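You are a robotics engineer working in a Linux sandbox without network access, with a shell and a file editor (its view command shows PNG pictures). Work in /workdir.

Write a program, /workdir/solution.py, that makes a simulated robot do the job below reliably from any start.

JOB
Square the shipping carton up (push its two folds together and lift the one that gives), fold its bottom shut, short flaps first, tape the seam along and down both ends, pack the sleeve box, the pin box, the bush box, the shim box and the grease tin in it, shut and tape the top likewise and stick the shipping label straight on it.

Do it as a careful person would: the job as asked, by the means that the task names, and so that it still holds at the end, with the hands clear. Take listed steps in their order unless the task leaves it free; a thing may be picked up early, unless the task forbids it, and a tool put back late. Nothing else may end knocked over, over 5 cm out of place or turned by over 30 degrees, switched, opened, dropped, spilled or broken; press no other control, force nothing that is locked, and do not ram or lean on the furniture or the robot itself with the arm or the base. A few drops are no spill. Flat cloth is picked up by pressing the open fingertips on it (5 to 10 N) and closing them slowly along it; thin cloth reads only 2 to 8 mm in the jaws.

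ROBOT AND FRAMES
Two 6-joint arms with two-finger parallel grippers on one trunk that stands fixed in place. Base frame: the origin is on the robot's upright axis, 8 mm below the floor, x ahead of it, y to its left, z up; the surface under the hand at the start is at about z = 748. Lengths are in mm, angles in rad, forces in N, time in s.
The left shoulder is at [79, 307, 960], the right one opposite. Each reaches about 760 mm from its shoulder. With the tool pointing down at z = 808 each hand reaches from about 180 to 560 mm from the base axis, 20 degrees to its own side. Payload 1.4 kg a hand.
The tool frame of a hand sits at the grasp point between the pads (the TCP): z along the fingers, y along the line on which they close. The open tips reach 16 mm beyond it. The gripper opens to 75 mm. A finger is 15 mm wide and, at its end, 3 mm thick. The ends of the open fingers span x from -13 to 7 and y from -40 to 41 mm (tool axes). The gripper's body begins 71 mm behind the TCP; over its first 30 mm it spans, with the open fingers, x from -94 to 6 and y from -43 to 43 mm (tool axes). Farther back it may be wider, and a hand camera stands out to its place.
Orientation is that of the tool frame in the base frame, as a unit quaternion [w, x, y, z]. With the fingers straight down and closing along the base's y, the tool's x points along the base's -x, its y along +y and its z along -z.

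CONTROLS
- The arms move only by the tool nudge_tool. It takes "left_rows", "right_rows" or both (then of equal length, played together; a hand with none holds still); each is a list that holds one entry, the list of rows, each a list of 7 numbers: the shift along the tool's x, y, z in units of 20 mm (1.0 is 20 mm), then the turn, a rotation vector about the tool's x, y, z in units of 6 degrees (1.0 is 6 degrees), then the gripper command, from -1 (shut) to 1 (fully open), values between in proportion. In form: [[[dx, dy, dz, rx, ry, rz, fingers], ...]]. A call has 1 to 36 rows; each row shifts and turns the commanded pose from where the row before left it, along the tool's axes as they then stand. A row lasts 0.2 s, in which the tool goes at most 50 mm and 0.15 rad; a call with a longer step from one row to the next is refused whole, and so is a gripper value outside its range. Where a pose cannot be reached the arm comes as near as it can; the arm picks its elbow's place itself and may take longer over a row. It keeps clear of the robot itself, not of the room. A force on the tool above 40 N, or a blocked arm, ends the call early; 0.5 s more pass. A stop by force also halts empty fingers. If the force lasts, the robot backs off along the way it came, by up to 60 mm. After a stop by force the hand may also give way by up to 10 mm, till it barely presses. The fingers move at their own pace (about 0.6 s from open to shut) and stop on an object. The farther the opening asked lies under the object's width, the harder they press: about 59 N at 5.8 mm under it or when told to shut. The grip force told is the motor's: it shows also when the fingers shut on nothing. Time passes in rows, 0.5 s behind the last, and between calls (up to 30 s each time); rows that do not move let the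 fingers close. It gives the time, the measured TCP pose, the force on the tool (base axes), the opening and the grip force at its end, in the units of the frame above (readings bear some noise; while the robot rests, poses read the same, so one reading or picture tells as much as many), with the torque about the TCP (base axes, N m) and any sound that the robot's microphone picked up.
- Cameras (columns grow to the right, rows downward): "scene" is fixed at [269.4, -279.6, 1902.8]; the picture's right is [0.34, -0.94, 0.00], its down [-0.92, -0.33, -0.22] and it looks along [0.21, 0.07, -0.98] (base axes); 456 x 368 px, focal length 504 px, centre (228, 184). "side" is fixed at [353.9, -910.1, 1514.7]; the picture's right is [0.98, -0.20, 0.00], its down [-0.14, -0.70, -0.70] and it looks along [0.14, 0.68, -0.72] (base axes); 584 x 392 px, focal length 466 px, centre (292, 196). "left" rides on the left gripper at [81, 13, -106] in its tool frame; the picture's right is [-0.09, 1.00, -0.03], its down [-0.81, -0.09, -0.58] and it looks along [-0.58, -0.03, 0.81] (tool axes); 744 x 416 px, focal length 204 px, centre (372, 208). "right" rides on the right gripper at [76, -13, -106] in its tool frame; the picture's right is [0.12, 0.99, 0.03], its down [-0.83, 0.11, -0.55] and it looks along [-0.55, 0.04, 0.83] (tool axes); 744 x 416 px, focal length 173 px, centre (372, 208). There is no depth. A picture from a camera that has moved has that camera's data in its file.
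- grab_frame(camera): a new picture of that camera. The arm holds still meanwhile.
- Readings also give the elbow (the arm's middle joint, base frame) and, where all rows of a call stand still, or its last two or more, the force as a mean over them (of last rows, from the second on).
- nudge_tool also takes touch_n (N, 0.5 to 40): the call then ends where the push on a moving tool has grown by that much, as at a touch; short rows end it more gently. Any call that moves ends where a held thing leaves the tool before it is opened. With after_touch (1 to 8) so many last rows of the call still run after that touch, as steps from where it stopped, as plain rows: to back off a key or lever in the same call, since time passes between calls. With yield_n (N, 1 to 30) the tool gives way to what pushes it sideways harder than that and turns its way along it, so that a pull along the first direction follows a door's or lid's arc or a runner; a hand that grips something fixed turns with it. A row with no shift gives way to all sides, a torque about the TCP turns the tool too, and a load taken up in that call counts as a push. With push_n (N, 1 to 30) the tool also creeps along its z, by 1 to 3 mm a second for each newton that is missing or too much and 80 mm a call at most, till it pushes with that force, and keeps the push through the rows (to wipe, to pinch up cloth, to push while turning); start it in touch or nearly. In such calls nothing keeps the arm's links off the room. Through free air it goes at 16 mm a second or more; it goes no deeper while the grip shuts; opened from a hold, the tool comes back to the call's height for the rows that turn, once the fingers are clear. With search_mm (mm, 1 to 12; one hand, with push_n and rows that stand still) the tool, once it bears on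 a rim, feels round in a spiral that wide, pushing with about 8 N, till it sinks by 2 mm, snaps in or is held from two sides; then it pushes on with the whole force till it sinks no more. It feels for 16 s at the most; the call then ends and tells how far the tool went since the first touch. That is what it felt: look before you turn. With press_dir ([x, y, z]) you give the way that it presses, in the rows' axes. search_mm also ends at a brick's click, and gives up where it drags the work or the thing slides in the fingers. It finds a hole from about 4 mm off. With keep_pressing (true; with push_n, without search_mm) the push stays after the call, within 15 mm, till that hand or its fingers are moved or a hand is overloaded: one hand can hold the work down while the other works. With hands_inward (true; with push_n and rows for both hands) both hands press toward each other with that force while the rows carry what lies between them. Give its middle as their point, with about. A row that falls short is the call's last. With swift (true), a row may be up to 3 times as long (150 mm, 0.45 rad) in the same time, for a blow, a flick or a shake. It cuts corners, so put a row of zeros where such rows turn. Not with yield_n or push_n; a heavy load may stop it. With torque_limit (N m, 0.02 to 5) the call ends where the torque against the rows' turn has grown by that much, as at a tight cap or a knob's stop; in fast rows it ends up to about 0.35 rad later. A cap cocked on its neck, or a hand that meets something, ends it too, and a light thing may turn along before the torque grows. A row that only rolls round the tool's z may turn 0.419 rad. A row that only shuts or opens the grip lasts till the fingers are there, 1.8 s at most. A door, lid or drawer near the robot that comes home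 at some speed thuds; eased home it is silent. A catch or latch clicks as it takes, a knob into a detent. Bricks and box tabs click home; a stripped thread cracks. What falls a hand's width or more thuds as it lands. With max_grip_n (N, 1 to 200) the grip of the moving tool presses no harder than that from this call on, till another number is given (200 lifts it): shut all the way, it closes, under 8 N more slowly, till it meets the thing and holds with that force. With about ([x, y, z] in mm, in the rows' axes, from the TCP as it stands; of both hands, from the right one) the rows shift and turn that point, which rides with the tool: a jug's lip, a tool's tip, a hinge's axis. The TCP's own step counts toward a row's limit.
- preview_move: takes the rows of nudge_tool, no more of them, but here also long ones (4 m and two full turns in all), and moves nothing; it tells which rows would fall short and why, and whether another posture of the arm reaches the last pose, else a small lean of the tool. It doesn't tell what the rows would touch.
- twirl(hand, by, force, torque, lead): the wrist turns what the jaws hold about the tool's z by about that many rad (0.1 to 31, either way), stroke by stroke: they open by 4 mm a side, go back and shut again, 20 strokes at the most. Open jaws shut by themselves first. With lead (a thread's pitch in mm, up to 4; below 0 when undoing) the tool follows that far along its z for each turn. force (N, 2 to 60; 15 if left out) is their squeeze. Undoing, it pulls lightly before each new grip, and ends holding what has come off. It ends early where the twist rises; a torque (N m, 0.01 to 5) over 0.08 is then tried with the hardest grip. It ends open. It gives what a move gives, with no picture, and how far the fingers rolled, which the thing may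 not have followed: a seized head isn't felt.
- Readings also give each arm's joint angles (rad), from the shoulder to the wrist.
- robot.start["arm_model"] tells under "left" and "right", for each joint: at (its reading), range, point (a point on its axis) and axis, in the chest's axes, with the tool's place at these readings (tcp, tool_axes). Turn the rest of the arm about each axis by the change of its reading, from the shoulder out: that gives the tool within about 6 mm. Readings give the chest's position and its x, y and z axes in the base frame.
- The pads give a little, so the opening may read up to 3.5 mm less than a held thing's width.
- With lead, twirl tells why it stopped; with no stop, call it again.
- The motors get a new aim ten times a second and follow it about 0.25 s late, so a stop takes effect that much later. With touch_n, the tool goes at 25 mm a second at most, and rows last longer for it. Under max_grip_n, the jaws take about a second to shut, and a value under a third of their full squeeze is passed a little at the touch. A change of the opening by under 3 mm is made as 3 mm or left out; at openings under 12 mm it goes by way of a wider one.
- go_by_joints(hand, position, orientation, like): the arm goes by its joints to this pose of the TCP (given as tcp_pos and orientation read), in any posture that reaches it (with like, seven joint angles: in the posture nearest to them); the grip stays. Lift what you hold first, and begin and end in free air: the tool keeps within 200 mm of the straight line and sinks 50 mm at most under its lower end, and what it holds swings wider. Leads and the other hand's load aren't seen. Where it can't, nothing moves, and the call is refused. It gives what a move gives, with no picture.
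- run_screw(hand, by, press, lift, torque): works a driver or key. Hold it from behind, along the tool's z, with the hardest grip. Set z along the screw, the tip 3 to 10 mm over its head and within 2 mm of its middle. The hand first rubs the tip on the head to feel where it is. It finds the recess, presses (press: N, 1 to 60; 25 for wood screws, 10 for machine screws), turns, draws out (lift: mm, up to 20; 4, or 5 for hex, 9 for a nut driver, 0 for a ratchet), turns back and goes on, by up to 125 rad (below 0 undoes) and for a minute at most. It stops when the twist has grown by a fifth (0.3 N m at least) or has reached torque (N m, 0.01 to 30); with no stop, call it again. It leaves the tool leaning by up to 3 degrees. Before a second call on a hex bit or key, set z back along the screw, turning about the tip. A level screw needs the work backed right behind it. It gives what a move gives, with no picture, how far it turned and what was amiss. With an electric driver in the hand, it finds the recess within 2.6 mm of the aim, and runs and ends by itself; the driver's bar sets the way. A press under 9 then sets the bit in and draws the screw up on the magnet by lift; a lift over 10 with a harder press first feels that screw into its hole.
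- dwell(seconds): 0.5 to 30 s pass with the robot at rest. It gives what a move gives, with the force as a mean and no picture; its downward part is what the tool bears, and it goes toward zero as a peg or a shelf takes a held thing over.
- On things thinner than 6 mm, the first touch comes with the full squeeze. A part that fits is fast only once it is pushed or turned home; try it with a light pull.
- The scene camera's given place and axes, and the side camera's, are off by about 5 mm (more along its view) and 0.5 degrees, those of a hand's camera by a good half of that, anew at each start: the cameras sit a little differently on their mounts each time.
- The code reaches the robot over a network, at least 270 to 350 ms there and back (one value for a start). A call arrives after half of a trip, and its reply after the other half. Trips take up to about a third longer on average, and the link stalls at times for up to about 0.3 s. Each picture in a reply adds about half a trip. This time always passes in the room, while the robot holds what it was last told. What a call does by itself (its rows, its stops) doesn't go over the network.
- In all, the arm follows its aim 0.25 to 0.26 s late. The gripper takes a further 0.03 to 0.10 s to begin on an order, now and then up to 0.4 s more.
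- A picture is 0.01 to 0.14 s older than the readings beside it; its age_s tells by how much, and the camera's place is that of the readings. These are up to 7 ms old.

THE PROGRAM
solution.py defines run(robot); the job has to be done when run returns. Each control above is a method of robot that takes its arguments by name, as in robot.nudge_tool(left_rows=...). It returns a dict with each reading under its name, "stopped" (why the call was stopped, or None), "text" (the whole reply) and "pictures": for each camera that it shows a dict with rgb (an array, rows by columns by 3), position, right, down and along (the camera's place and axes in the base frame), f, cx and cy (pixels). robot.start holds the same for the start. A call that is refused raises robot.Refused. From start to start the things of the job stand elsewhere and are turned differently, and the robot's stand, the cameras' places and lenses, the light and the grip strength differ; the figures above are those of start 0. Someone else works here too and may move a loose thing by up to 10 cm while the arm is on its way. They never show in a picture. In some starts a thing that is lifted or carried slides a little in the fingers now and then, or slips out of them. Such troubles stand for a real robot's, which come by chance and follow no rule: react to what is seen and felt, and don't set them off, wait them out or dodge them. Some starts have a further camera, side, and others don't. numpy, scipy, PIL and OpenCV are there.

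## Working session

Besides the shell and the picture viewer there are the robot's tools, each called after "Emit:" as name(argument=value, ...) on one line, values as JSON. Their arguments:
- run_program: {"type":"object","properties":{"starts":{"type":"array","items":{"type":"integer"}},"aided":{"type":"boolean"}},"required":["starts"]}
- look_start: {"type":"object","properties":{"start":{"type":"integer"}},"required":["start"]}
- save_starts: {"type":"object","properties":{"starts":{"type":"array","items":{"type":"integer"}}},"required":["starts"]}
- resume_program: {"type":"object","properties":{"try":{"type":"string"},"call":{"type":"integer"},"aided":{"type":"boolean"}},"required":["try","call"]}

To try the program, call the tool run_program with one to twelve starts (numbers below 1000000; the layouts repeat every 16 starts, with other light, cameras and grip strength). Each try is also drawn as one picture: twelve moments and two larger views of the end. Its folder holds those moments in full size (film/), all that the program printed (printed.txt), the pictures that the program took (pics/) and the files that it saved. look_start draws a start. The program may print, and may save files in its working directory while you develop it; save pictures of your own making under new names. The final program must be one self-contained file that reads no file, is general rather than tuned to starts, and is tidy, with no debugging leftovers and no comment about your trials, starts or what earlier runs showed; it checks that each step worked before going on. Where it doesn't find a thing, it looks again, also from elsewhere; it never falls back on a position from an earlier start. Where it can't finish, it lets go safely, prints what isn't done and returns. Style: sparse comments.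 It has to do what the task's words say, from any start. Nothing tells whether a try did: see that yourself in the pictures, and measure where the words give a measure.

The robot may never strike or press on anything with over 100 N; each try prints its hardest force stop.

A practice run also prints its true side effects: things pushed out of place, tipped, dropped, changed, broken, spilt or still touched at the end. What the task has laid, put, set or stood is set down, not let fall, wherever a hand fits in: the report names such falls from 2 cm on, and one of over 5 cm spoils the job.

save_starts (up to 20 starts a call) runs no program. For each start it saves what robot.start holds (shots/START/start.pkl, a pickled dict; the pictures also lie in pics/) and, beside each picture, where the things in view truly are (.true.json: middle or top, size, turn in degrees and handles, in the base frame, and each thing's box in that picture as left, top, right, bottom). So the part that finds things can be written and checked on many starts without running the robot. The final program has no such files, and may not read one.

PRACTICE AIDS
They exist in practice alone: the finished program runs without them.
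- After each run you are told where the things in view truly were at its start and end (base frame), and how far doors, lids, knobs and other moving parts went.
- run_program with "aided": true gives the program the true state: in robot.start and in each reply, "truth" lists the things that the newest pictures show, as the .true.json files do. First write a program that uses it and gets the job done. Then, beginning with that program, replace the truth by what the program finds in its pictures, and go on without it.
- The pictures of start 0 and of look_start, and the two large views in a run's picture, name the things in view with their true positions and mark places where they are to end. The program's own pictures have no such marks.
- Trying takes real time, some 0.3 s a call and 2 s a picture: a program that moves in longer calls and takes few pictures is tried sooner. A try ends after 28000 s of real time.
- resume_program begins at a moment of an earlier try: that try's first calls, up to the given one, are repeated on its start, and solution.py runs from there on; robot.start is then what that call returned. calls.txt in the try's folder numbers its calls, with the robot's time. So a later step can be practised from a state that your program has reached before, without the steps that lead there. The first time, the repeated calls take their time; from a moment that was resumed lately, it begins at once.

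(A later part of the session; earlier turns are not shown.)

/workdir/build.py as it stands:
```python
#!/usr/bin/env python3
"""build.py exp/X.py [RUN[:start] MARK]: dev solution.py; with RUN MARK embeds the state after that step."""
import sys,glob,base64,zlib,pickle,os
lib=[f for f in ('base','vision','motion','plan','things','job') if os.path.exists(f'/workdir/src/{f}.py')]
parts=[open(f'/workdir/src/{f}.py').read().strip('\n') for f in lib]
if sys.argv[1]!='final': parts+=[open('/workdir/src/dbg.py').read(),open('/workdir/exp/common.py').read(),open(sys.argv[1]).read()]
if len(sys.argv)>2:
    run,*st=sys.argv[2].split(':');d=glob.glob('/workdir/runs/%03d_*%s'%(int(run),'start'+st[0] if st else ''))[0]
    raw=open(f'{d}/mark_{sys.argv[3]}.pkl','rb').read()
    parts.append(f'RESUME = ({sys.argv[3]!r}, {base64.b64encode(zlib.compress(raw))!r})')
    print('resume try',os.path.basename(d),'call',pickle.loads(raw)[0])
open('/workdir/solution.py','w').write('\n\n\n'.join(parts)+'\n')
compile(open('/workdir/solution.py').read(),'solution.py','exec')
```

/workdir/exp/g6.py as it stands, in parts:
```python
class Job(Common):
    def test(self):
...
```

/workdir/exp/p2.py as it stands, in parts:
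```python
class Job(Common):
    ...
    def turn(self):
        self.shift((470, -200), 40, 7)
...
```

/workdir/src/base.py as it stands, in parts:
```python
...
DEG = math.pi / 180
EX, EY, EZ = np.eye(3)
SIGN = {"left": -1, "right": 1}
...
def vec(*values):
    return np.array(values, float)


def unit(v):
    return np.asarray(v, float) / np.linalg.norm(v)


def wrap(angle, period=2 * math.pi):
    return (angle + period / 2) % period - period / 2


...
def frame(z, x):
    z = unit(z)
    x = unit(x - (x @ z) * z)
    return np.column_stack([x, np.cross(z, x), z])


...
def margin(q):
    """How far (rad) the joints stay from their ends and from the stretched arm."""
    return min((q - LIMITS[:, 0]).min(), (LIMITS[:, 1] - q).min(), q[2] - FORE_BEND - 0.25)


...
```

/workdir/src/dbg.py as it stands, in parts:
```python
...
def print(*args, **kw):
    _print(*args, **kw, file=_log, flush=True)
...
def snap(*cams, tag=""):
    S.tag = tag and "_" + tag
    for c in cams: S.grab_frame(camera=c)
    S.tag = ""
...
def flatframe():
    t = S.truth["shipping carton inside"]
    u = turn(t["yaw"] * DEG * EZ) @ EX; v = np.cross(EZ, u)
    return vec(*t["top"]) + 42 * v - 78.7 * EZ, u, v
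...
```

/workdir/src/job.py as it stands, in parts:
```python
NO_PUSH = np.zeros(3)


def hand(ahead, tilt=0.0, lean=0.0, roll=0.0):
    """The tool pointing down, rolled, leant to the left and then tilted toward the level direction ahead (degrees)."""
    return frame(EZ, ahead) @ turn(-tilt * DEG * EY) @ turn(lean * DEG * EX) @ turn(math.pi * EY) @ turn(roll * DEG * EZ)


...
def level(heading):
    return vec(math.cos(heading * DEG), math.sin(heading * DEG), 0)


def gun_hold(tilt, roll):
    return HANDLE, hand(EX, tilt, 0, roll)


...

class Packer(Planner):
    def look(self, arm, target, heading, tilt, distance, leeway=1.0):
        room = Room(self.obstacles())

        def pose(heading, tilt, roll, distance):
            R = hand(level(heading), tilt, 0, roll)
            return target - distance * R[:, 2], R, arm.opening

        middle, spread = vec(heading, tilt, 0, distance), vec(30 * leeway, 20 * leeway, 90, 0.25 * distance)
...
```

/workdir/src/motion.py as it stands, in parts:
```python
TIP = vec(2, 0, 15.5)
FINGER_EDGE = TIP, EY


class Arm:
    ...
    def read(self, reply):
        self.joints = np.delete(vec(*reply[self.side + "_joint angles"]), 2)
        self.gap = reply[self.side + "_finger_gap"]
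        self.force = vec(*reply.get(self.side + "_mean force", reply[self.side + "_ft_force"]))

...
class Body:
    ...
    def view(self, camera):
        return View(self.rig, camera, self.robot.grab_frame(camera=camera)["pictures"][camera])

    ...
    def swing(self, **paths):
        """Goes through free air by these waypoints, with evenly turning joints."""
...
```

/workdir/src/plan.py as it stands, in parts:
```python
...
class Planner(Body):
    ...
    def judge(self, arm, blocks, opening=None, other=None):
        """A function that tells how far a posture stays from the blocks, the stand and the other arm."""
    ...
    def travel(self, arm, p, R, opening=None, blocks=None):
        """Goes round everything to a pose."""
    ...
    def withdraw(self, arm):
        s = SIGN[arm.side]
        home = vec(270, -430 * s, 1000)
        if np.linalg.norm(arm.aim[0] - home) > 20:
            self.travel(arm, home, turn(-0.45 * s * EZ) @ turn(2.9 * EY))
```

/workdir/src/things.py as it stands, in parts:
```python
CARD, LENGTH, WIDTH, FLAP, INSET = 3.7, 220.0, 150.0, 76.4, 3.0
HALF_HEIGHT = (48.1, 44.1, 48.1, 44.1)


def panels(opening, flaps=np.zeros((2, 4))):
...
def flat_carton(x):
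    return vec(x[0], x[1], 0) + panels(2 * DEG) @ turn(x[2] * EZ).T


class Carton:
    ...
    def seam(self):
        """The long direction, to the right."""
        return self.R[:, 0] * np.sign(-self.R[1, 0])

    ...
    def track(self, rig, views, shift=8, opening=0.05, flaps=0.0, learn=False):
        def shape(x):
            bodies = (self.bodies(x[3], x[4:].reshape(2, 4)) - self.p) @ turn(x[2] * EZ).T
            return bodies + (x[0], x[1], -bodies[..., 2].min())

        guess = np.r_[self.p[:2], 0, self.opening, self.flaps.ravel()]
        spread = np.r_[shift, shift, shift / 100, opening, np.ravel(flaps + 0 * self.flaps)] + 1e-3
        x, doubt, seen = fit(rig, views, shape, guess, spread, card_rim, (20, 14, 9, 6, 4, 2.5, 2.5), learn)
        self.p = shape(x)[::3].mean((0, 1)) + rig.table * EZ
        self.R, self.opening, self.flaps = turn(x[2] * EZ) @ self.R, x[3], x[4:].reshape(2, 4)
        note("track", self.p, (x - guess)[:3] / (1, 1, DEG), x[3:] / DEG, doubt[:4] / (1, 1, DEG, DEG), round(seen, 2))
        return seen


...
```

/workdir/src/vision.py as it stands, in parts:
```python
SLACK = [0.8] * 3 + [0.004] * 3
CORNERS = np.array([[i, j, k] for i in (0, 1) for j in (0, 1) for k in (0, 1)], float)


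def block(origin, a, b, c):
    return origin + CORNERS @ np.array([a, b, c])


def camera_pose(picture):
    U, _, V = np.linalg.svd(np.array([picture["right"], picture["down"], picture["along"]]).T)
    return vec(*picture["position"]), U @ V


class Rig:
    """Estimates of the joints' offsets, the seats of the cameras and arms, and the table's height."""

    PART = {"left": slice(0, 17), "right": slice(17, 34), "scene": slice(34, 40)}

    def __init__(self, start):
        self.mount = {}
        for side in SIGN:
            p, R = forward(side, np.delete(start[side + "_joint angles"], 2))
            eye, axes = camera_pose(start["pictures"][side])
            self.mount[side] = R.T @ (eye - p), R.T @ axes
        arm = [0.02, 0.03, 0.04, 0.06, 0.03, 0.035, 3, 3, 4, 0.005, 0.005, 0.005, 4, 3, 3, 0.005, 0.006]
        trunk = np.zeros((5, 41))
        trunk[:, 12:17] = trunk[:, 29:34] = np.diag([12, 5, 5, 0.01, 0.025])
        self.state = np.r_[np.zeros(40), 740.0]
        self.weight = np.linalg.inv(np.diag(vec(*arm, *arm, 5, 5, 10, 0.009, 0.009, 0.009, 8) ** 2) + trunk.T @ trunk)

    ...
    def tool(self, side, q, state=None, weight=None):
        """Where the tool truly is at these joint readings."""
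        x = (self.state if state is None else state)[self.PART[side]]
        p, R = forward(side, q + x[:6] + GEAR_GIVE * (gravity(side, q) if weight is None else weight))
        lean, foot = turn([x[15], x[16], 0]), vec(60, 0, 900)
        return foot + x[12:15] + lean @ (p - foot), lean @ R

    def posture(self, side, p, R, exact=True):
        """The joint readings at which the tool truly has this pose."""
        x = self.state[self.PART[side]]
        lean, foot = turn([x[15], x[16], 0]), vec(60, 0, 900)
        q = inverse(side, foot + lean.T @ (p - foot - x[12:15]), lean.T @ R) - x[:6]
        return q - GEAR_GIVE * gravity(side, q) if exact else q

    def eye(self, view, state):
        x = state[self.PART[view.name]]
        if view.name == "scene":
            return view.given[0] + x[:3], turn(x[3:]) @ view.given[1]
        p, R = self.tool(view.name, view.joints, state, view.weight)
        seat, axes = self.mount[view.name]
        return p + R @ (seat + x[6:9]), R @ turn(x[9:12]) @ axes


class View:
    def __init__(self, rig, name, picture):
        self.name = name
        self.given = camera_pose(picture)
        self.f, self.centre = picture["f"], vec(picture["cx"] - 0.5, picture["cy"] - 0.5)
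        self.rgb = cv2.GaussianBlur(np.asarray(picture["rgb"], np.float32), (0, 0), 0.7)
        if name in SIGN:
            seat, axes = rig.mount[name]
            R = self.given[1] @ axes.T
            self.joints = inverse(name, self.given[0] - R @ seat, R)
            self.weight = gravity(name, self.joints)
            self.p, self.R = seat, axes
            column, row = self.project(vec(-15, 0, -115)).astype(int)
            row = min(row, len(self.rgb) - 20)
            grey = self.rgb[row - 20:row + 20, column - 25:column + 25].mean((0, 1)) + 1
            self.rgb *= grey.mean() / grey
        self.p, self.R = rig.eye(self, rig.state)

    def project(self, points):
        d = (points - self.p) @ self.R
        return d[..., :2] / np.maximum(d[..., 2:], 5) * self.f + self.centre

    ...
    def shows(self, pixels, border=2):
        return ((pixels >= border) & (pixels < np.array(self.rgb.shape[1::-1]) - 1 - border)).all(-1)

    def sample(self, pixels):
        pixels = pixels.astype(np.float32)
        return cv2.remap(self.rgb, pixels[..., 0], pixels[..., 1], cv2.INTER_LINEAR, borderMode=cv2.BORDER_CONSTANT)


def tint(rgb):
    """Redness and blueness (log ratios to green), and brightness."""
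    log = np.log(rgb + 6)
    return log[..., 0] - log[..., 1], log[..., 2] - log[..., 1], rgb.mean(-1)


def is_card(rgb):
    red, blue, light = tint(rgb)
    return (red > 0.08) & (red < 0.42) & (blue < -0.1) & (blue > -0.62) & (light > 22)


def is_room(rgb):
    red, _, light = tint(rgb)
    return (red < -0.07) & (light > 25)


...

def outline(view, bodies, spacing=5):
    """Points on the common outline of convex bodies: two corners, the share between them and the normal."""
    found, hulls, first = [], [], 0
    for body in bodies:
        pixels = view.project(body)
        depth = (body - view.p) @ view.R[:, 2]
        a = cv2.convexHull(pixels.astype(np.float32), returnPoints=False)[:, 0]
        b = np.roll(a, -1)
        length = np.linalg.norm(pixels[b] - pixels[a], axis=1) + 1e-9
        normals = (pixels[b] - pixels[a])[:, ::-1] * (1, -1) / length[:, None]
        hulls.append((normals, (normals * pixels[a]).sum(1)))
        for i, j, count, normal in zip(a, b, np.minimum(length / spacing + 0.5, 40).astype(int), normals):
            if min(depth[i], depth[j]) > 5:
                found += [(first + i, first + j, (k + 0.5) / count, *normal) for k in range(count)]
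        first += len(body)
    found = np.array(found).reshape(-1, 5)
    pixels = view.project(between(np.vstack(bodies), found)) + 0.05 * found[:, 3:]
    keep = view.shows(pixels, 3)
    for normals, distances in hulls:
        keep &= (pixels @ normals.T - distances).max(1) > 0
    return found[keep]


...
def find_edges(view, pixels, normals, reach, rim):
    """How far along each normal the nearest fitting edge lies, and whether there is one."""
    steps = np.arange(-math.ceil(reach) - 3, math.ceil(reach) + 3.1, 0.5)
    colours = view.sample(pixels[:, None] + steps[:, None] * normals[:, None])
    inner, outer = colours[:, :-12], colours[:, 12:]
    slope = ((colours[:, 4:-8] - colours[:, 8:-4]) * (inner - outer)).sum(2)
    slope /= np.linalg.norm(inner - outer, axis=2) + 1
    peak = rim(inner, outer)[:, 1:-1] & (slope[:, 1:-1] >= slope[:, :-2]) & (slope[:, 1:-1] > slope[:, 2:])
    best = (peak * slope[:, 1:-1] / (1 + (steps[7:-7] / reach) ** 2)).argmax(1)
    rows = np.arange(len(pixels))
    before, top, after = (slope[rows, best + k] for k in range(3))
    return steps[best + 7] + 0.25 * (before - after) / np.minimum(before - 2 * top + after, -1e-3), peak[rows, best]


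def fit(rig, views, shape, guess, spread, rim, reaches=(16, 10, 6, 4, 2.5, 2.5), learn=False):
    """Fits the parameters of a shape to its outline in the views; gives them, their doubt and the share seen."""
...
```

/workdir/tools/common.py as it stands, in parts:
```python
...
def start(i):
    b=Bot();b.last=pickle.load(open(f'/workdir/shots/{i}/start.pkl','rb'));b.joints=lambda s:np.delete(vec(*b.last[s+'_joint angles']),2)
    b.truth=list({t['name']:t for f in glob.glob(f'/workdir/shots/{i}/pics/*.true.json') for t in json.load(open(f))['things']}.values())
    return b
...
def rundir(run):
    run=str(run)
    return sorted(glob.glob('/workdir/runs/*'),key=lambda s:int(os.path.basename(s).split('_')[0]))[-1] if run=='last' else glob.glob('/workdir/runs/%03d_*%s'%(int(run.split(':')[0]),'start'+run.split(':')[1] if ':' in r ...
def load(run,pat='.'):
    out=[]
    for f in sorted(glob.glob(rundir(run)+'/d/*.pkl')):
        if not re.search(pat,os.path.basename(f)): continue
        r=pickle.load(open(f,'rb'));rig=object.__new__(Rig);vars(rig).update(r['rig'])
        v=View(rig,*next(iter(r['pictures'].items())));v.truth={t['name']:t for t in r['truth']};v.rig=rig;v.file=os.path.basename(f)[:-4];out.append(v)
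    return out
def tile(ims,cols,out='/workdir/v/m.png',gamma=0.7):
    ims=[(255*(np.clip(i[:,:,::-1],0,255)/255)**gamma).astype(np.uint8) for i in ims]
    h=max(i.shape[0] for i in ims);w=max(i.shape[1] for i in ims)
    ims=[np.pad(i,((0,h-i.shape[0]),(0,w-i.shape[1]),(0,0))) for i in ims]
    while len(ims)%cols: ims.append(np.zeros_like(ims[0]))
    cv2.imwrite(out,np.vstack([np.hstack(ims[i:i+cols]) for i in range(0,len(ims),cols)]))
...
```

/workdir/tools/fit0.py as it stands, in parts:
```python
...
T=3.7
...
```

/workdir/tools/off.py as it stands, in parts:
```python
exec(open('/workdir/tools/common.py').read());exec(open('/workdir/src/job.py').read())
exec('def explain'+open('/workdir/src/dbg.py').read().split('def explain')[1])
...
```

View /workdir/v/m.png

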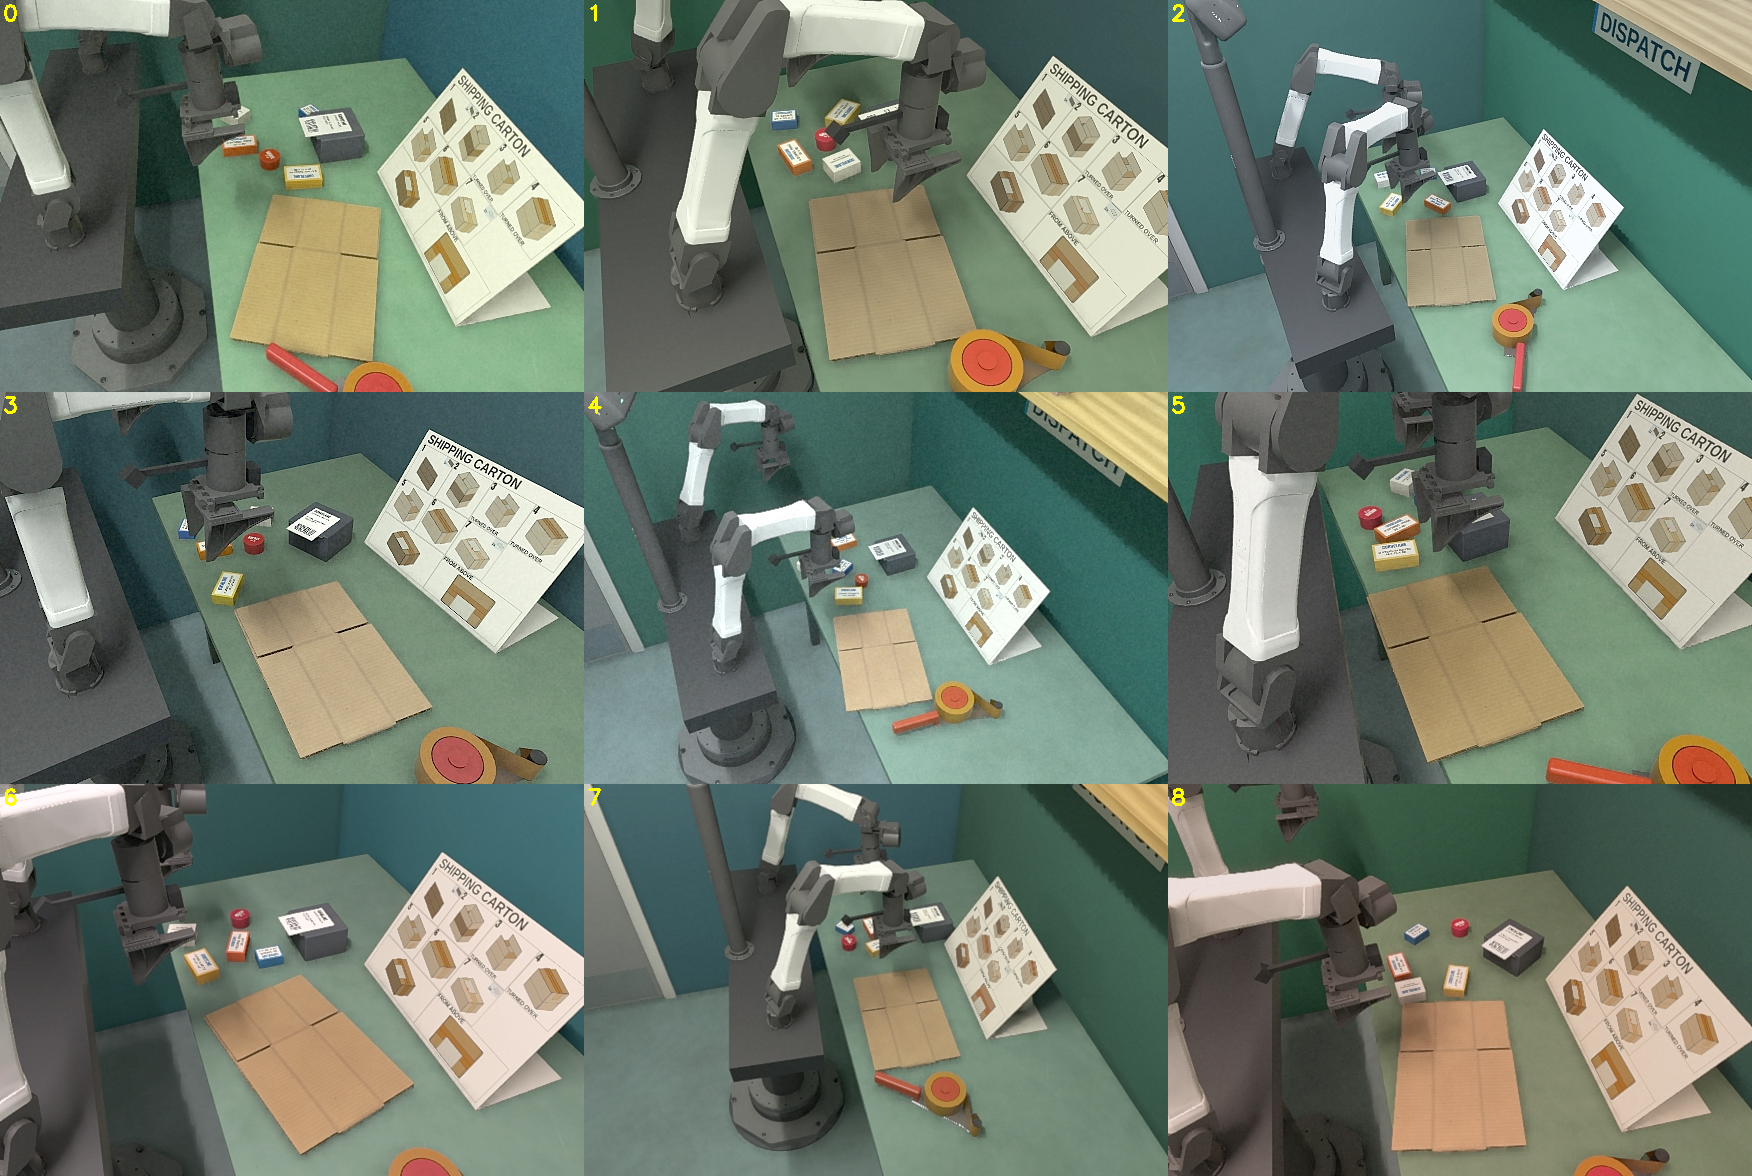

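```bash
cd /workdir && cat >> tools/common.py <<'E'
def unpack(o, memo):
    if isinstance(o, dict) and "__cls__" in o:
        if id(o) not in memo:
            memo[id(o)] = x = object.__new__(globals().get(o["__cls__"],Bot))
            vars(x).update({k: unpack(v, memo) for k, v in o.items() if k != "__cls__"})
        return memo[id(o)]
    if isinstance(o, dict): return {k: unpack(v, memo) for k, v in o.items()}
    if isinstance(o, (list, tuple)): return type(o)(unpack(v, memo) for v in o)
    return o
def state(run,mark):
    n,truth,d=pickle.load(open(f'{rundir(run)}/mark_{mark}.pkl','rb'));return n,truth,unpack(d,{})
E
cat > /tmp/a.py <<'E'
exec(open('/workdir/tools/common.py').read())
note=lambda *a:0
for run,mark in ((58,'stand'),(58,'longs'),(70,'align'),(70,'stand'),(75,'longs'),(75,'turn'),(71,None)):
    if mark is None: mark=sorted(glob.glob(rundir(run)+'/mark*'),key=os.path.getmtime)[0].split('mark_')[1][:-4]
    n,truth,J=state(run,mark)
    vs=[v for v in load(run) if int(v.file[:4])<=n][-3:]
    w=[truth['shipping carton'+k]['centre'] for k in ('',' back wall')]
    out=[]
    for use in (vs,vs[:2],vs[:1],vs[1:2]):
        c=copy.deepcopy(J.carton);c.p=c.p+(6,-5,0);c.R=turn(.04*EZ)@c.R
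        s=c.track(J.rig,use,shift=15,opening=.1,flaps=.1)
        out.append(f"{(c.p-np.mean(w,0))[:2]} {wrap(math.degrees(math.atan2(c.seam[1],c.seam[0]))-truth['shipping carton']['yaw'],90):.1f} o{c.opening/DEG:.1f} {s:.2f}")
    print(run,mark,[v.name[0] for v in vs],180-truth['shipping carton back wall']['now'],' | '.join(out))
for i in range(32):
    for t in start(i).truth:
        if t['name'] in('label feeder','red tape gun','shipping label'): print(i,t['name'][:3],t['size'],end=';') if t['size']!=[76,114,0] else 0
E
python3 /tmp/a.py; cat dry.py
```

```text
58 stand ['r', 'l', 's'] 84.2 [ 1.1 -1.5] -0.1 o85.0 0.32 | [-3.7 -2.5] -0.6 o83.9 0.29 | [ 4.  -0.9] 2.8 o85.1 0.01 | [-4.2 -1.8] -0.7 o83.4 0.65
58 longs ['r', 'l', 's'] 87.4 [-0.4 -0.6] -0.9 o87.3 0.37 | [-4.6 -4.5] -1.1 o87.4 0.34 | [-5.3  2.1] -1.5 o88.8 0.12 | [-3.4 -5.7] -1.1 o87.9 0.58
70 align ['r', 'l', 's'] 89.5 [-1.6 -0.8] 0.1 o89.2 0.34 | [-6.3 -3.9] -0.1 o89.5 0.30 | [ 4.2 -5.6] 2.4 o89.0 0.00 | [-6.5 -3.5] -0.2 o89.3 0.65
70 stand ['r', 'l', 's'] 89.4 [-1.7 -3.5] -0.8 o88.8 0.37 | [-2.8 -3. ] -0.9 o89.6 0.37 | [-2.7 -2.4] -0.6 o88.3 0.23 | [-3.9 -1.4] -1.2 o91.2 0.50
75 longs ['r', 'l', 's'] 89.4 [-0.7 -0.8] -0.1 o89.6 0.46 | [-2.4 -3.7] -0.0 o88.8 0.45 | [-3.5 -3.3] 0.1 o87.7 0.34 | [-4.2 -4.7] -0.4 o89.8 0.54
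75 turn ['r', 'l', 's'] 89.4 [-0.5 -0.4] -0.4 o89.8 0.31 | [-1.9 -2.7] -0.6 o89.3 0.25 | [-3.  -5.2] -4.3 o90.5 0.09 | [-1.7 -3.3] -0.6 o89.4 0.41
71 over ['r', 'l', 's'] 89.5 [-1.  -0.1] -0.7 o89.3 0.38 | [-3.3 -1.2] -0.8 o89.9 0.33 | [-2.9  1. ] -0.1 o90.5 0.19 | [-5.  -1.2] -1.1 o86.7 0.53
2 lab [120.0, 118.0, 75.0];5 lab [120.0, 118.0, 75.0];7 lab [120.0, 118.0, 75.0];9 lab [120.0, 118.0, 75.0];14 red [307.0, 125.0, 58.0];23 lab [120.0, 118.0, 75.0];31 lab [120.0, 118.0, 75.0];#!/usr/bin/env python3
"""dry.py START: runs solution.py on an ideal kinematic robot, reports poses out of reach."""
import sys,os,pickle,json,glob,traceback
os.makedirs('/tmp/dry',exist_ok=True);os.chdir('/tmp/dry')
G={};exec(compile(open('/workdir/solution.py').read(),'/workdir/solution.py','exec'),G);np=G['np']
class Fake:
    class Refused(Exception): pass
    def __init__(s,i):
        s.start=pickle.load(open(f'/workdir/shots/{i}/start.pkl','rb'))
        s.start['truth']=[] if G['RESUME'] else list({t['name']:t for f in glob.glob(f'/workdir/shots/{i}/pics/*.true.json') for t in json.load(open(f))['things']}.values())
        s.r=dict(s.start);s.seen=set();s.n=0
    def nudge_tool(s,**k):
        s.r=dict(s.r);s.n+=1
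        for side,arm in G['J'].arms.items():
            s.r.update({side+'_finger_gap':arm.opening,side+'_joint angles':list(np.insert(arm.wanted,2,0))})
            for row in k.get(side+'_rows',[[]])[0]:
                assert np.linalg.norm(row[:3])*20<=50 and np.linalg.norm(row[3:6])*6*np.pi/180<=.15,row
                n=len(k[side+'_rows'][0])
        s.r['time_s']+=.9+.2*n
        return s.r
    def dwell(s,seconds): return s.r
    def grab_frame(s,camera): return {'pictures':{camera:s.start['pictures'][camera]},'truth':s.start['truth']}
f=Fake(sys.argv[1]);step=G['Arm'].step
def check(arm,*a):
    o=step(arm,*a);m=G['margin'](arm.wanted)
    J=G['J'];cl=J.judge(arm,[G['block'](G['vec'](160,-900,J.rig.table-50),900*G['EX'],1800*G['EY'],40*G['EZ'])])(arm.wanted)
    if m<0 or cl<0:
        ln=tuple(f'{x.name}:{x.line[:50]}' for x in traceback.extract_stack() if x.filename.endswith('solution.py') and x.name not in('run','play','move','go','<listcomp>'))
        if ln not in f.seen: print('REACH',arm.side,round(m,2),'clear',round(cl),a[0].round(),np.array2string(arm.wanted,precision=2),*ln[-2:])
        f.seen.add(ln)
    return o
G['Arm'].step=check;G['fit']=lambda rig,views,shape,guess,*a,**k:(np.array(guess,float),np.zeros(len(guess)),.8)
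G['run'](f);print('dry',f.n,'calls',round(f.r['time_s']),'s');t=open('log.txt').read()
print('\n'.join(l[:220] for l in t.split('Traceback')[0].split('\n') if ' | ' in l or len(sys.argv)>2));print(*[l for l in t.strip().split('\n')[-5:] if '^^' not in l] if 'Error' in t else t.strip().split('\n')[-1:],sep='\n')
```

```bash
cd /workdir && cat > /tmp/a.py <<'E'
exec(open('/workdir/tools/common.py').read())
note=lambda *a:0
ims=[]
for run,mark in ((58,'stand'),(70,'align'),(75,'turn')):
    n,truth,J=state(run,mark)
    vs=[v for v in load(run) if int(v.file[:4])<=n][-3:]
    for v in vs[:2]:
        raw=next(iter(pickle.load(open(f'{rundir(run)}/d/{v.file}.pkl','rb'))['pictures'].values()))['rgb']
        m=np.dstack([is_card(v.rgb),is_room(v.rgb),0*is_room(v.rgb)])*200.
        ims+=[cv2.resize(raw[::-1,::-1].astype(np.float32),None,fx=.6,fy=.6),cv2.resize(m[::-1,::-1],None,fx=.6,fy=.6)]
        print(v.file,np.round(v.rgb.mean((0,1))/raw.mean((0,1)),2).tolist())
tile(ims,4)
E
python3 /tmp/a.py
```

```text
0104_right [1.14, 0.91, 0.97]
0106_left [1.07, 0.91, 1.03]
0259_right [1.13, 0.92, 0.97]
0261_left [1.08, 0.91, 1.03]
0562_right [1.11, 0.92, 0.99]
0564_left [1.09, 0.91, 1.02]
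```

View /workdir/v/m.png

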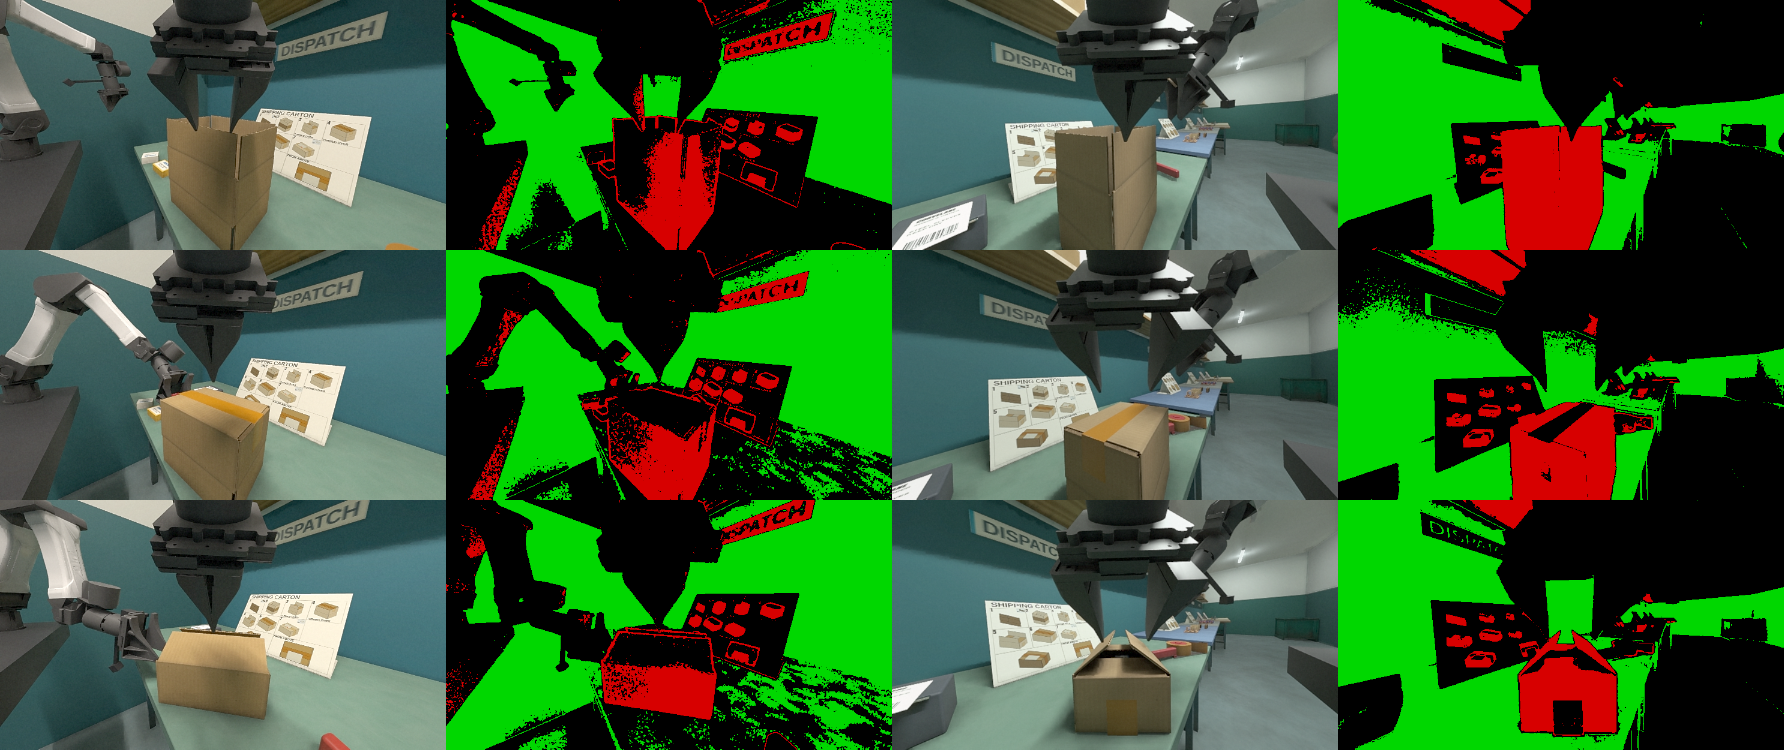

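```bash
cd /workdir && cat > /tmp/a.py <<'E'
exec(open('/workdir/tools/common.py').read())
import matplotlib
E
python3 /tmp/a.py 2>&1 | tail -1; cat > /tmp/a.py <<'E'
exec(open('/workdir/tools/common.py').read())
ims=[]
for i in range(0,16):
    b=start(i)
    for s in ('left','right','scene'):
        rgb=cv2.GaussianBlur(b.last['pictures'][s]['rgb'].astype(np.float32),(0,0),.7)
        r,bl,l=tint(rgb)
        H=np.histogram2d(-bl[l>30],r[l>30],bins=(150,150),range=((-.5,1),(-.75,.75)))[0]
        im=np.dstack([np.log1p(H)*35]*3);im[50,:,0]=120;im[:,75,0]=120;im[70,::3,2]=255;im[::3,55,2]=255;im[::3,95,2]=255;im[0]=im[:,0]=90
        cv2.putText(im,f'{i}{s[0]}',(3,145),0,.4,(255,255,0),1);ims.append(im)
tile(ims,12,gamma=1)
E
python3 /tmp/a.py
```

```text
ModuleNotFoundError: No module named 'matplotlib'
```

View /workdir/v/m.png

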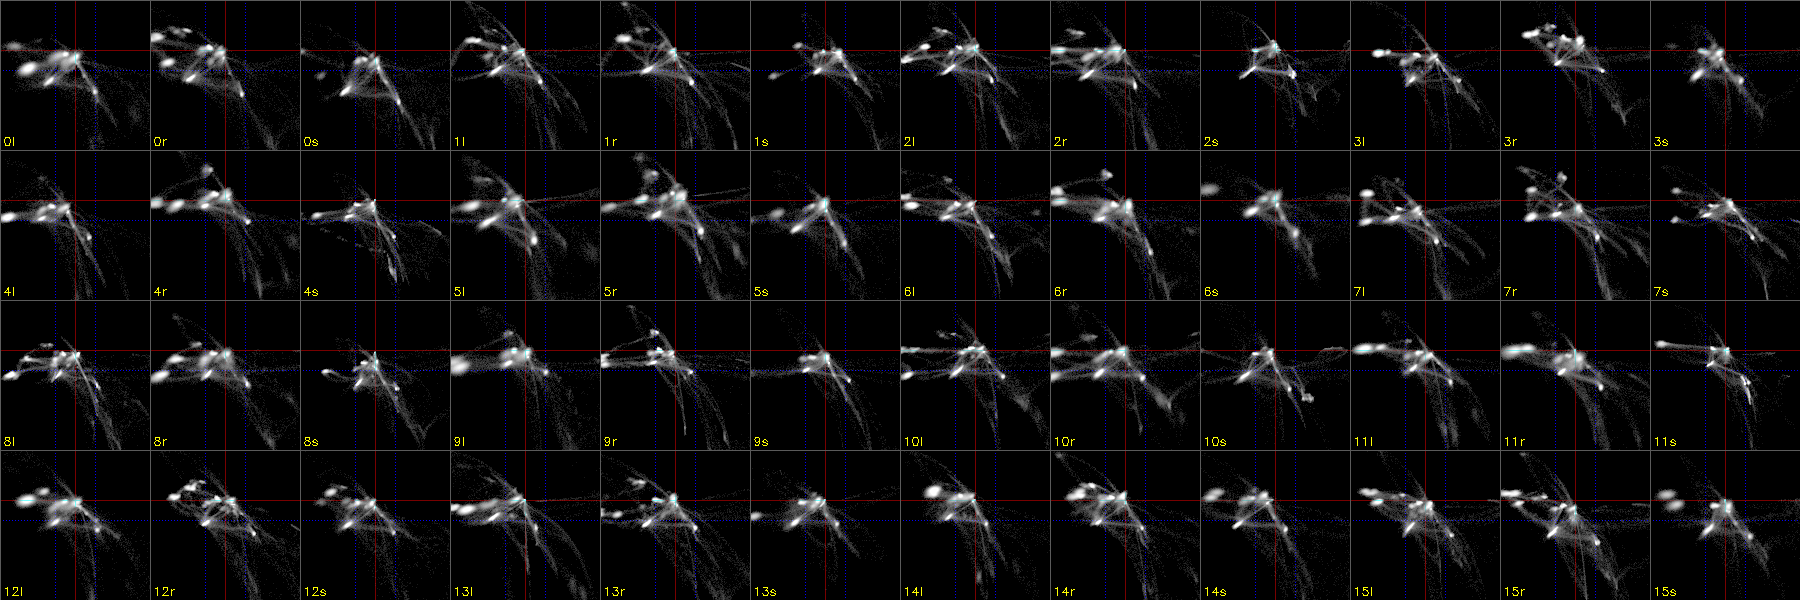

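```bash
cd /workdir && cat > /tmp/a.py <<'E'
exec(open('/workdir/tools/common.py').read())
def chroma(rgb):
    r,b,l=tint(rgb);return r+1j*b,l
def mode(c,start,radii=(.2,.12,.08,.06)):
    for r in radii:
        m=np.abs(c-start)<r
        if m.sum()>20: start=np.median(c[m].real)+1j*np.median(c[m].imag)
    return start
rows={}
for i in range(32):
    b=start(i);T={t['name']:t for t in b.truth}
    for s in ('scene','side'):
        pic=b.last['pictures'][s];rgb=cv2.GaussianBlur(pic['rgb'].astype(np.float32),(0,0),.7);c,l=chroma(rgb)
        p,R=camera_pose(pic);pr=lambda X:(lambda d:d[:,:2]/d[:,2:]*pic['f']+(pic['cx'],pic['cy']))((X-p)@R)
        w=mode(c[l>np.percentile(l,90)],0,(.15,.1,.06));card=mode(c[(l>40)&(c.real>.08)],.2-.33j);tab=mode(c[(l>50)&(c.real<-.1)],-.24-.22j,(.15,.12,.08,.06))
        rows.setdefault('white',[]).append((w.real,w.imag));rows.setdefault('card',[]).append((np.angle(card-w)/DEG,abs(card-w)));rows.setdefault('table',[]).append((np.angle(tab-w)/DEG,abs(tab-w)))
        rows.setdefault('light card/white table/white',[]).append((np.median(l[abs(c-card)<.05])/np.percentile(l,99),np.median(l[abs(c-tab)<.05])/np.percentile(l,99)))
        for n in ('sleeve box','pin box','shim box','grease tin','bush box'):
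            t=T[n];X=t['centre']+(CORNERS-.5)*t['size']@turn(t['yaw']*DEG*EZ).T
            m=np.zeros(l.shape,np.uint8);cv2.fillConvexPoly(m,cv2.convexHull(pr(X).astype(np.int32)),1)
            d=c[m>0]-w
            if len(d)<50: continue
            d=d[np.abs(d)>np.percentile(np.abs(d),85)] if n!='bush box' else d[l[m>0]>np.percentile(l[m>0],70)]
            d=np.median(d.real)+1j*np.median(d.imag)
            if abs(d)>.45 or n=='bush box': rows.setdefault(n,[]).append((np.angle(d)/DEG,abs(d)))
np.set_printoptions(precision=2)
for n,v in rows.items(): print(n,len(v),*np.percentile(v,(0,5,50,95,100),axis=0).T)
E
python3 /tmp/a.py
```

```text
white 64 [-0.09 -0.06  0.01  0.09  0.14] [-0.18 -0.15 -0.06  0.    0.02]
card 64 [-66.84 -66.3  -56.51 -42.87 -36.01] [0.24 0.27 0.34 0.45 0.46]
table 64 [-169.95 -165.17 -145.88 -132.85  172.  ] [0.19 0.23 0.31 0.4  0.42]
light card/white table/white 64 [0.36 0.39 0.53 0.63 0.77] [0.28 0.31 0.41 0.5  0.58]
sleeve box 50 [-85.84 -84.42 -79.51 -71.   -65.22] [0.46 0.52 0.78 1.18 1.23]
pin box 56 [-70.46 -60.93 -45.86 -25.15 -21.42] [0.49 0.53 0.83 1.39 1.71]
shim box 41 [ 22.84 129.11 143.17 152.94 156.78] [0.45 0.47 0.62 0.91 0.93]
grease tin 63 [-40.48 -26.86   0.38  14.36  16.19] [0.48 0.81 1.14 1.52 1.62]
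bush box 64 [-179.37 -170.63  -72.51  160.73  178.22] [0.   0.   0.02 0.08 0.09]
```

```bash
cd /workdir && mkdir -p old && cp -r src old/src_078 && cp -r exp old/exp_078 && python3 - <<'E'
import re
s=open('src/vision.py').read()
s=s.replace('''CORNERS = np.array([[i, j, k] for i in (0, 1) for j in (0, 1) for k in (0, 1)], float)
''','''CORNERS = np.array([[i, j, k] for i in (0, 1) for j in (0, 1) for k in (0, 1)], float)
BROWN, TABLE, ROOM, PALE, DARK, YELLOW, ORANGE, RED, BLUE = (1 << k for k in range(9))
''')
s=s.replace('''class Rig:
    """Estimates of the joints' offsets, the seats of the cameras and arms, and the table's height."""
''','''def cluster(values, centre, radii=(0.18, 0.12, 0.08, 0.06)):
    for radius in radii:
        near = values[np.abs(values - centre) < radius]
        if len(near) > 100:
            centre = complex(np.median(near.real), np.median(near.imag))
    return centre


class Rig:
    """Estimates of the joints' offsets, the seats and tints of the cameras, and the table's height."""
''')
s=s.replace('''        self.mount = {}
''','''        self.mount, self.tints = {}, dict.fromkeys(self.PART, (0.01 - 0.06j, 0.2 - 0.34j, -0.24 - 0.23j))
''')
s=s.replace('''    def eye(self, view, state):''','''    def learn_tints(self, views):
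        tint, light = np.array([v.tint for v in views]), np.array([v.light for v in views])
        white, card, table = self.tints[views[0].name]
        self.tints[views[0].name] = (cluster(tint[light > np.percentile(light, 96)], white),
                                     cluster(tint[(light > 40) & (tint.real > 0.08)], card),
                                     cluster(tint[(light > 50) & (tint.real < -0.1) & (tint.imag < -0.08)], table))

    def eye(self, view, state):''')
a=s.index("            self.p, self.R = seat, axes");b=s.index("        self.p, self.R = rig.eye")
s=s[:a]+s[b:]
s=s.replace('''        self.name = name
        self.given''','''        self.rig, self.name = rig, name
        self.given''')
s=s.replace('''        if name in SIGN:
            seat, axes = rig.mount[name]''','''        red, green, blue = np.moveaxis(np.log(self.rgb + 6), 2, 0)
        self.tint, self.light = red - green + 1j * (blue - green), self.rgb.mean(2)
        if name in SIGN:
            seat, axes = rig.mount[name]''')
s=s.replace('''    def project(self, points):''','''    @functools.cached_property
    def colours(self):
        """The colours that each pixel may have, as bits."""
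        white, card, table = self.rig.tints[self.name]
        step, tint = abs(card - white), self.tint - white
        hue, strength, lit = np.angle(tint, deg=True), np.abs(tint) / step, self.light > 22
        green = (np.abs(self.tint - table) < 0.36 * step) & lit
        usual = np.median(self.light[green] if green.mean() > 0.02 else self.light)
        tests = [(np.abs(self.tint - card) < 0.5 * step) & lit, green, (tint.real < -0.33 * step) & lit | green,
                 (strength < 0.42) & (self.light > usual), (strength < 0.8) & (self.light < 0.75 * usual) & ~green,
                 (np.abs(hue + 84) < 19) & (strength > 1.55), (np.abs(hue + 44) < 25) & (strength > 1.7),
                 (np.abs(hue - 4) < 27) & (strength > 1.2), (np.abs(hue - 135) < 27) & (strength > 1)]
        return sum(test.astype(np.uint16) << k for k, test in enumerate(tests))

    def colours_at(self, pixels):
        index = np.clip(np.rint(pixels), 0, np.array(self.light.shape[::-1]) - 1).astype(int)
        return self.colours[index[..., 1], index[..., 0]] * self.shows(pixels, 0)

    def project(self, points):''')
a=s.index("def tint(rgb)");b=s.index("def outline")
s=s[:a]+'''def level_grid(centre, reach, cell):
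    steps = np.arange(-(reach // cell), reach // cell + 1) * cell
    return centre + steps[None, :, None] * EX + steps[:, None, None] * EY


def evidence(views, points, inside, outside, doubt=1):
    """From 1 where the views show these points in one kind of colour, to -1 for the other."""
    colours = np.array([view.colours_at(view.project(points)) for view in views])
    pro = (colours & inside > 0).sum(0)
    contra = doubt * ((colours & outside > 0) & (colours & inside == 0)).sum(0)
    return ((pro - contra) / (pro + contra + 0.3)).astype(np.float32)


def match(field, grid, bodies, yaws, allowed=True):
    """The score, place and yaw at which the bodies' footprint stands out best from a field on a level grid."""
    cell = grid[0, 1, 0] - grid[0, 0, 0]
    half = int(max(np.linalg.norm(body[:, :2], axis=1).max() for body in bodies) / cell) + 5
    results = []
    for yaw in yaws:
        inner = np.zeros((2 * half + 1,) * 2, np.uint8)
        for body in bodies:
            cv2.fillConvexPoly(inner, cv2.convexHull(np.rint((body @ turn(yaw * EZ).T)[:, :2] / cell + half).astype(np.int32)), 1)
        ring = cv2.dilate(inner, np.ones((7, 7), np.uint8)) - inner
        scores = cv2.filter2D(field, -1, (2 * inner / inner.sum() - ring / ring.sum()) / 3, borderType=cv2.BORDER_CONSTANT)
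        best = np.unravel_index(np.where(allowed, scores, -1).argmax(), scores.shape)
        results.append((scores[best], *grid[best][:2], yaw))
    return max(results)


'''+s[b:]
s=s.replace('''    colours = view.sample(pixels[:, None] + steps[:, None] * normals[:, None])
''','''    lines = pixels[:, None] + steps[:, None] * normals[:, None]
    colours, kinds = view.sample(lines), view.colours_at(lines)
''')
s=s.replace('''    peak = rim(inner, outer)[:, 1:-1] & (slope[:, 1:-1] >= slope[:, :-2]) & (slope[:, 1:-1] > slope[:, 2:])
''','''    peak = (kinds[:, 1:-13] & rim[0] > 0) & (kinds[:, 13:-1] & rim[1] > 0) & (kinds[:, 13:-1] & rim[0] == 0)
    peak &= (slope[:, 1:-1] >= slope[:, :-2]) & (slope[:, 1:-1] > slope[:, 2:])
''')
open('src/vision.py','w').write(s)
s=open('src/things.py').read()
s=s.replace("card_rim","CARTON_RIM").replace('''HALF_HEIGHT = (48.1, 44.1, 48.1, 44.1)
''','''HALF_HEIGHT = (48.1, 44.1, 48.1, 44.1)
CARTON_RIM = BROWN, ROOM
''')
open('src/things.py','w').write(s)
s=open('src/job.py').read()
a=s.index("NO_PUSH =");b=s.index("def gun_hold")
head=s[a:b];s=s[b:]
open('src/job.py','w').write(s.replace("class Packer(Planner)","class Packer(Observer)"))
m=open('src/motion.py').read().replace("FINGER_EDGE = TIP, EY\n","FINGER_EDGE = TIP, EY\nNO_PUSH = np.zeros(3)\n")
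open('src/motion.py','w').write(m+"\n\n"+head.replace("NO_PUSH = np.zeros(3)\n\n\n","").rstrip()+"\n")
b=open('build.py').read().replace("'things','job'","'things','sight','job'");open('build.py','w').write(b)
E
cat > src/sight.py <<'E'
class Observer(Planner):
    def outlooks(self, arm, target, distance, blocks, slant=0.5, count=60):
        """Free postures from which the arm's camera looks down at the target, past the fingers."""
        seat, axes = self.rig.mount[arm.side]
        clearance, chance, found = self.judge(arm, blocks), np.random.default_rng(0), []
        for _ in range(150 * count):
            sight = unit(vec(*chance.normal(0, slant, 2), -1))
            R = frame(sight, chance.normal(size=3)) @ turn(vec(-0.33, 0, 0) + chance.normal(0, 0.06, 3)) @ axes.T
            q = self.rig.posture(arm.side, target - distance * chance.uniform(0.85, 1.2) * sight - R @ seat, R, exact=False)
            if margin(q) > 0.12 and clearance(q) > 30:
                found.append(q)
                if len(found) == count:
                    break
        return found

    def view_from(self, arm, q, blocks=None):
        self.travel(arm, *self.rig.tool(arm.side, q), blocks=blocks)
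        arm.idle = True
        return self.view(arm.side)

    def survey(self):
        rig, views = self.rig, []
        for turned, tilt in ((-1, 20), (0, 8), (1, 20)):
            headings = {"left": 38 * turned - 8, "right": 40 * turned - 3}
            self.swing(**{side: (vec(60, -300 * SIGN[side], 1000 + 2 * tilt) + 290 * level(heading),
                                 hand(level(0.6 * heading), tilt), 0) for side, heading in headings.items()})
            views += [self.view(side) for side in SIGN]
        for side in SIGN:
            rig.learn_tints([view for view in views if view.name == side])
        grid = level_grid(vec(550, -150, rig.table), 600, 10)
        score, *flat = match(evidence(views, grid, *CARTON_RIM), grid, flat_carton((0, 0, 0)), np.arange(-175, 0, 5) * DEG)
        note("flat", score, flat)
        prior = rig.state, rig.weight
        flat, _, seen = fit(rig, views, flat_carton, flat, (30, 30, 0.1), CARTON_RIM, (30, 30, 25, 20, 12, 8, 5, 3), True)
        note("flat", flat, seen, rig.table)
        grid = level_grid(vec(750, -150, rig.table + 25), 500, 10)
        shape = [(CORNERS - (0.5, 0.5, 0)) * (420, 193, 265)]
        score, x, y, yaw = match(evidence(views, grid, PALE, ROOM), grid, shape, np.arange(-130, -49, 4) * DEG)
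        note("leaflet", score, x, y, yaw / DEG)
        blocks = [block(vec(160, -900, rig.table - 40), 900 * EX, 1800 * EY, 130 * EZ), vec(x - 25, y, rig.table) + shape[0] @ turn(yaw * EZ).T]
        middle = flat_carton(flat).mean((0, 1)) + rig.table * EZ
        self.blocks = blocks
        for arm in (self.right, self.left):
            choices = np.array(self.outlooks(arm, middle, 330, blocks, 0.6, 150))
            picked = [choices[0]]
            while len(picked) < 10:
                picked.append(choices[cdist(choices, picked, w=(9, 2, 1, 1, 1, 0.4)).min(1).argmax()])
            while picked:
                views.append(self.view_from(arm, picked.pop(cdist([arm.wanted], picked).argmin()), blocks))
            self.withdraw(arm)
        rig.state, rig.weight = prior
        self.flat, doubt, seen = fit(rig, views, flat_carton, flat, (30, 30, 0.1), CARTON_RIM, (30, 30, 25, 20, 12, 8, 5, 3, 2.5, 2.5), True)
        note("flat", self.flat, seen, rig.table)
        self.view("scene")
E
cat > exp/common.py <<'E'
class Common(Packer):
    def peek(self, arm, target, distance=200, tag=""):
        qs = self.outlooks(arm, target, distance, self.obstacles())
        self.travel(arm, *self.rig.tool(arm.side, qs[cdist([arm.wanted], qs).argmin()])); snap(arm.side, tag=tag)
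E
cat > exp/s1.py <<'E'
class Job(Common):
    def obstacles(self, without=None): return self.blocks
    def show(self): print(flatframe(), S.truth.get("leaflet"))
STEPS = ["survey", "show"]
E
python3 - <<'E'
s=open('/workdir/tools/common.py').read()
s=s.replace("for _f in ('things',):","for _f in ('things','sight','job'):").replace("vars(rig).update(r['rig'])","vars(rig).update(r['rig']);rig.tints=dict(getattr(rig,'tints',dict.fromkeys(Rig.PART,(0.01-0.06j,0.2-0.34j,-0.24-0.23j))))")
s+='''
def paint(v):
    im=np.zeros(v.rgb.shape)
    for bit,c in ((ROOM,(0,70,70)),(DARK,(60,0,60)),(TABLE,(0,150,0)),(BROWN,(130,80,30)),(PALE,(255,255,255)),(YELLOW,(255,255,0)),(ORANGE,(255,130,0)),(RED,(255,0,0)),(BLUE,(0,0,255))): im[v.colours&bit>0]=c
    im[v.colours&(ORANGE|RED)==ORANGE|RED]=(255,0,255);im[v.colours&(ORANGE|YELLOW)==ORANGE|YELLOW]=(0,255,255)
    return im
'''
open('/workdir/tools/common.py','w').write(s)
E
cat > /tmp/a.py <<'E'
exec(open('/workdir/tools/common.py').read())
ims=[]
for i in range(32):
    b=start(i);rig=Rig(b.last);vs=[View(rig,s,b.last['pictures'][s]) for s in SIGN]
    for v in vs: rig.learn_tints([v])
    grid = level_grid(vec(550, -150, rig.table), 600, 10)
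    t0=time.time();score, *flat = match(evidence(vs, grid, *CARTON_RIM), grid, flat_carton((0, 0, 0)), np.arange(-175, 0, 5) * DEG)
    t=[t for t in b.truth if t['name']=='shipping carton'][0]
    print(i,round(score,2),vec(*flat[:2])-t['centre'][:2],round(flat[2]/DEG-t['yaw']),end='; ')
    if i in(0,3,6,9,11,20): ims+=[cv2.resize(x[::-1,::-1],None,fx=.6,fy=.6) for v in vs for x in (v.rgb,paint(v))]
tile(ims,4,gamma=.8)
E
python3 /tmp/a.py
```

```text
Traceback (most recent call last):
  File "/tmp/a.py", line 8, in <module>
    t=[t for t in b.truth if t['name']=='shipping carton'][0]
      ~~~~~~~~~~~~~~~~~~~~~~~~~~~~~~~~~~~~~~~~~~~~~~~~~~~~^^^
IndexError: list index out of range
```

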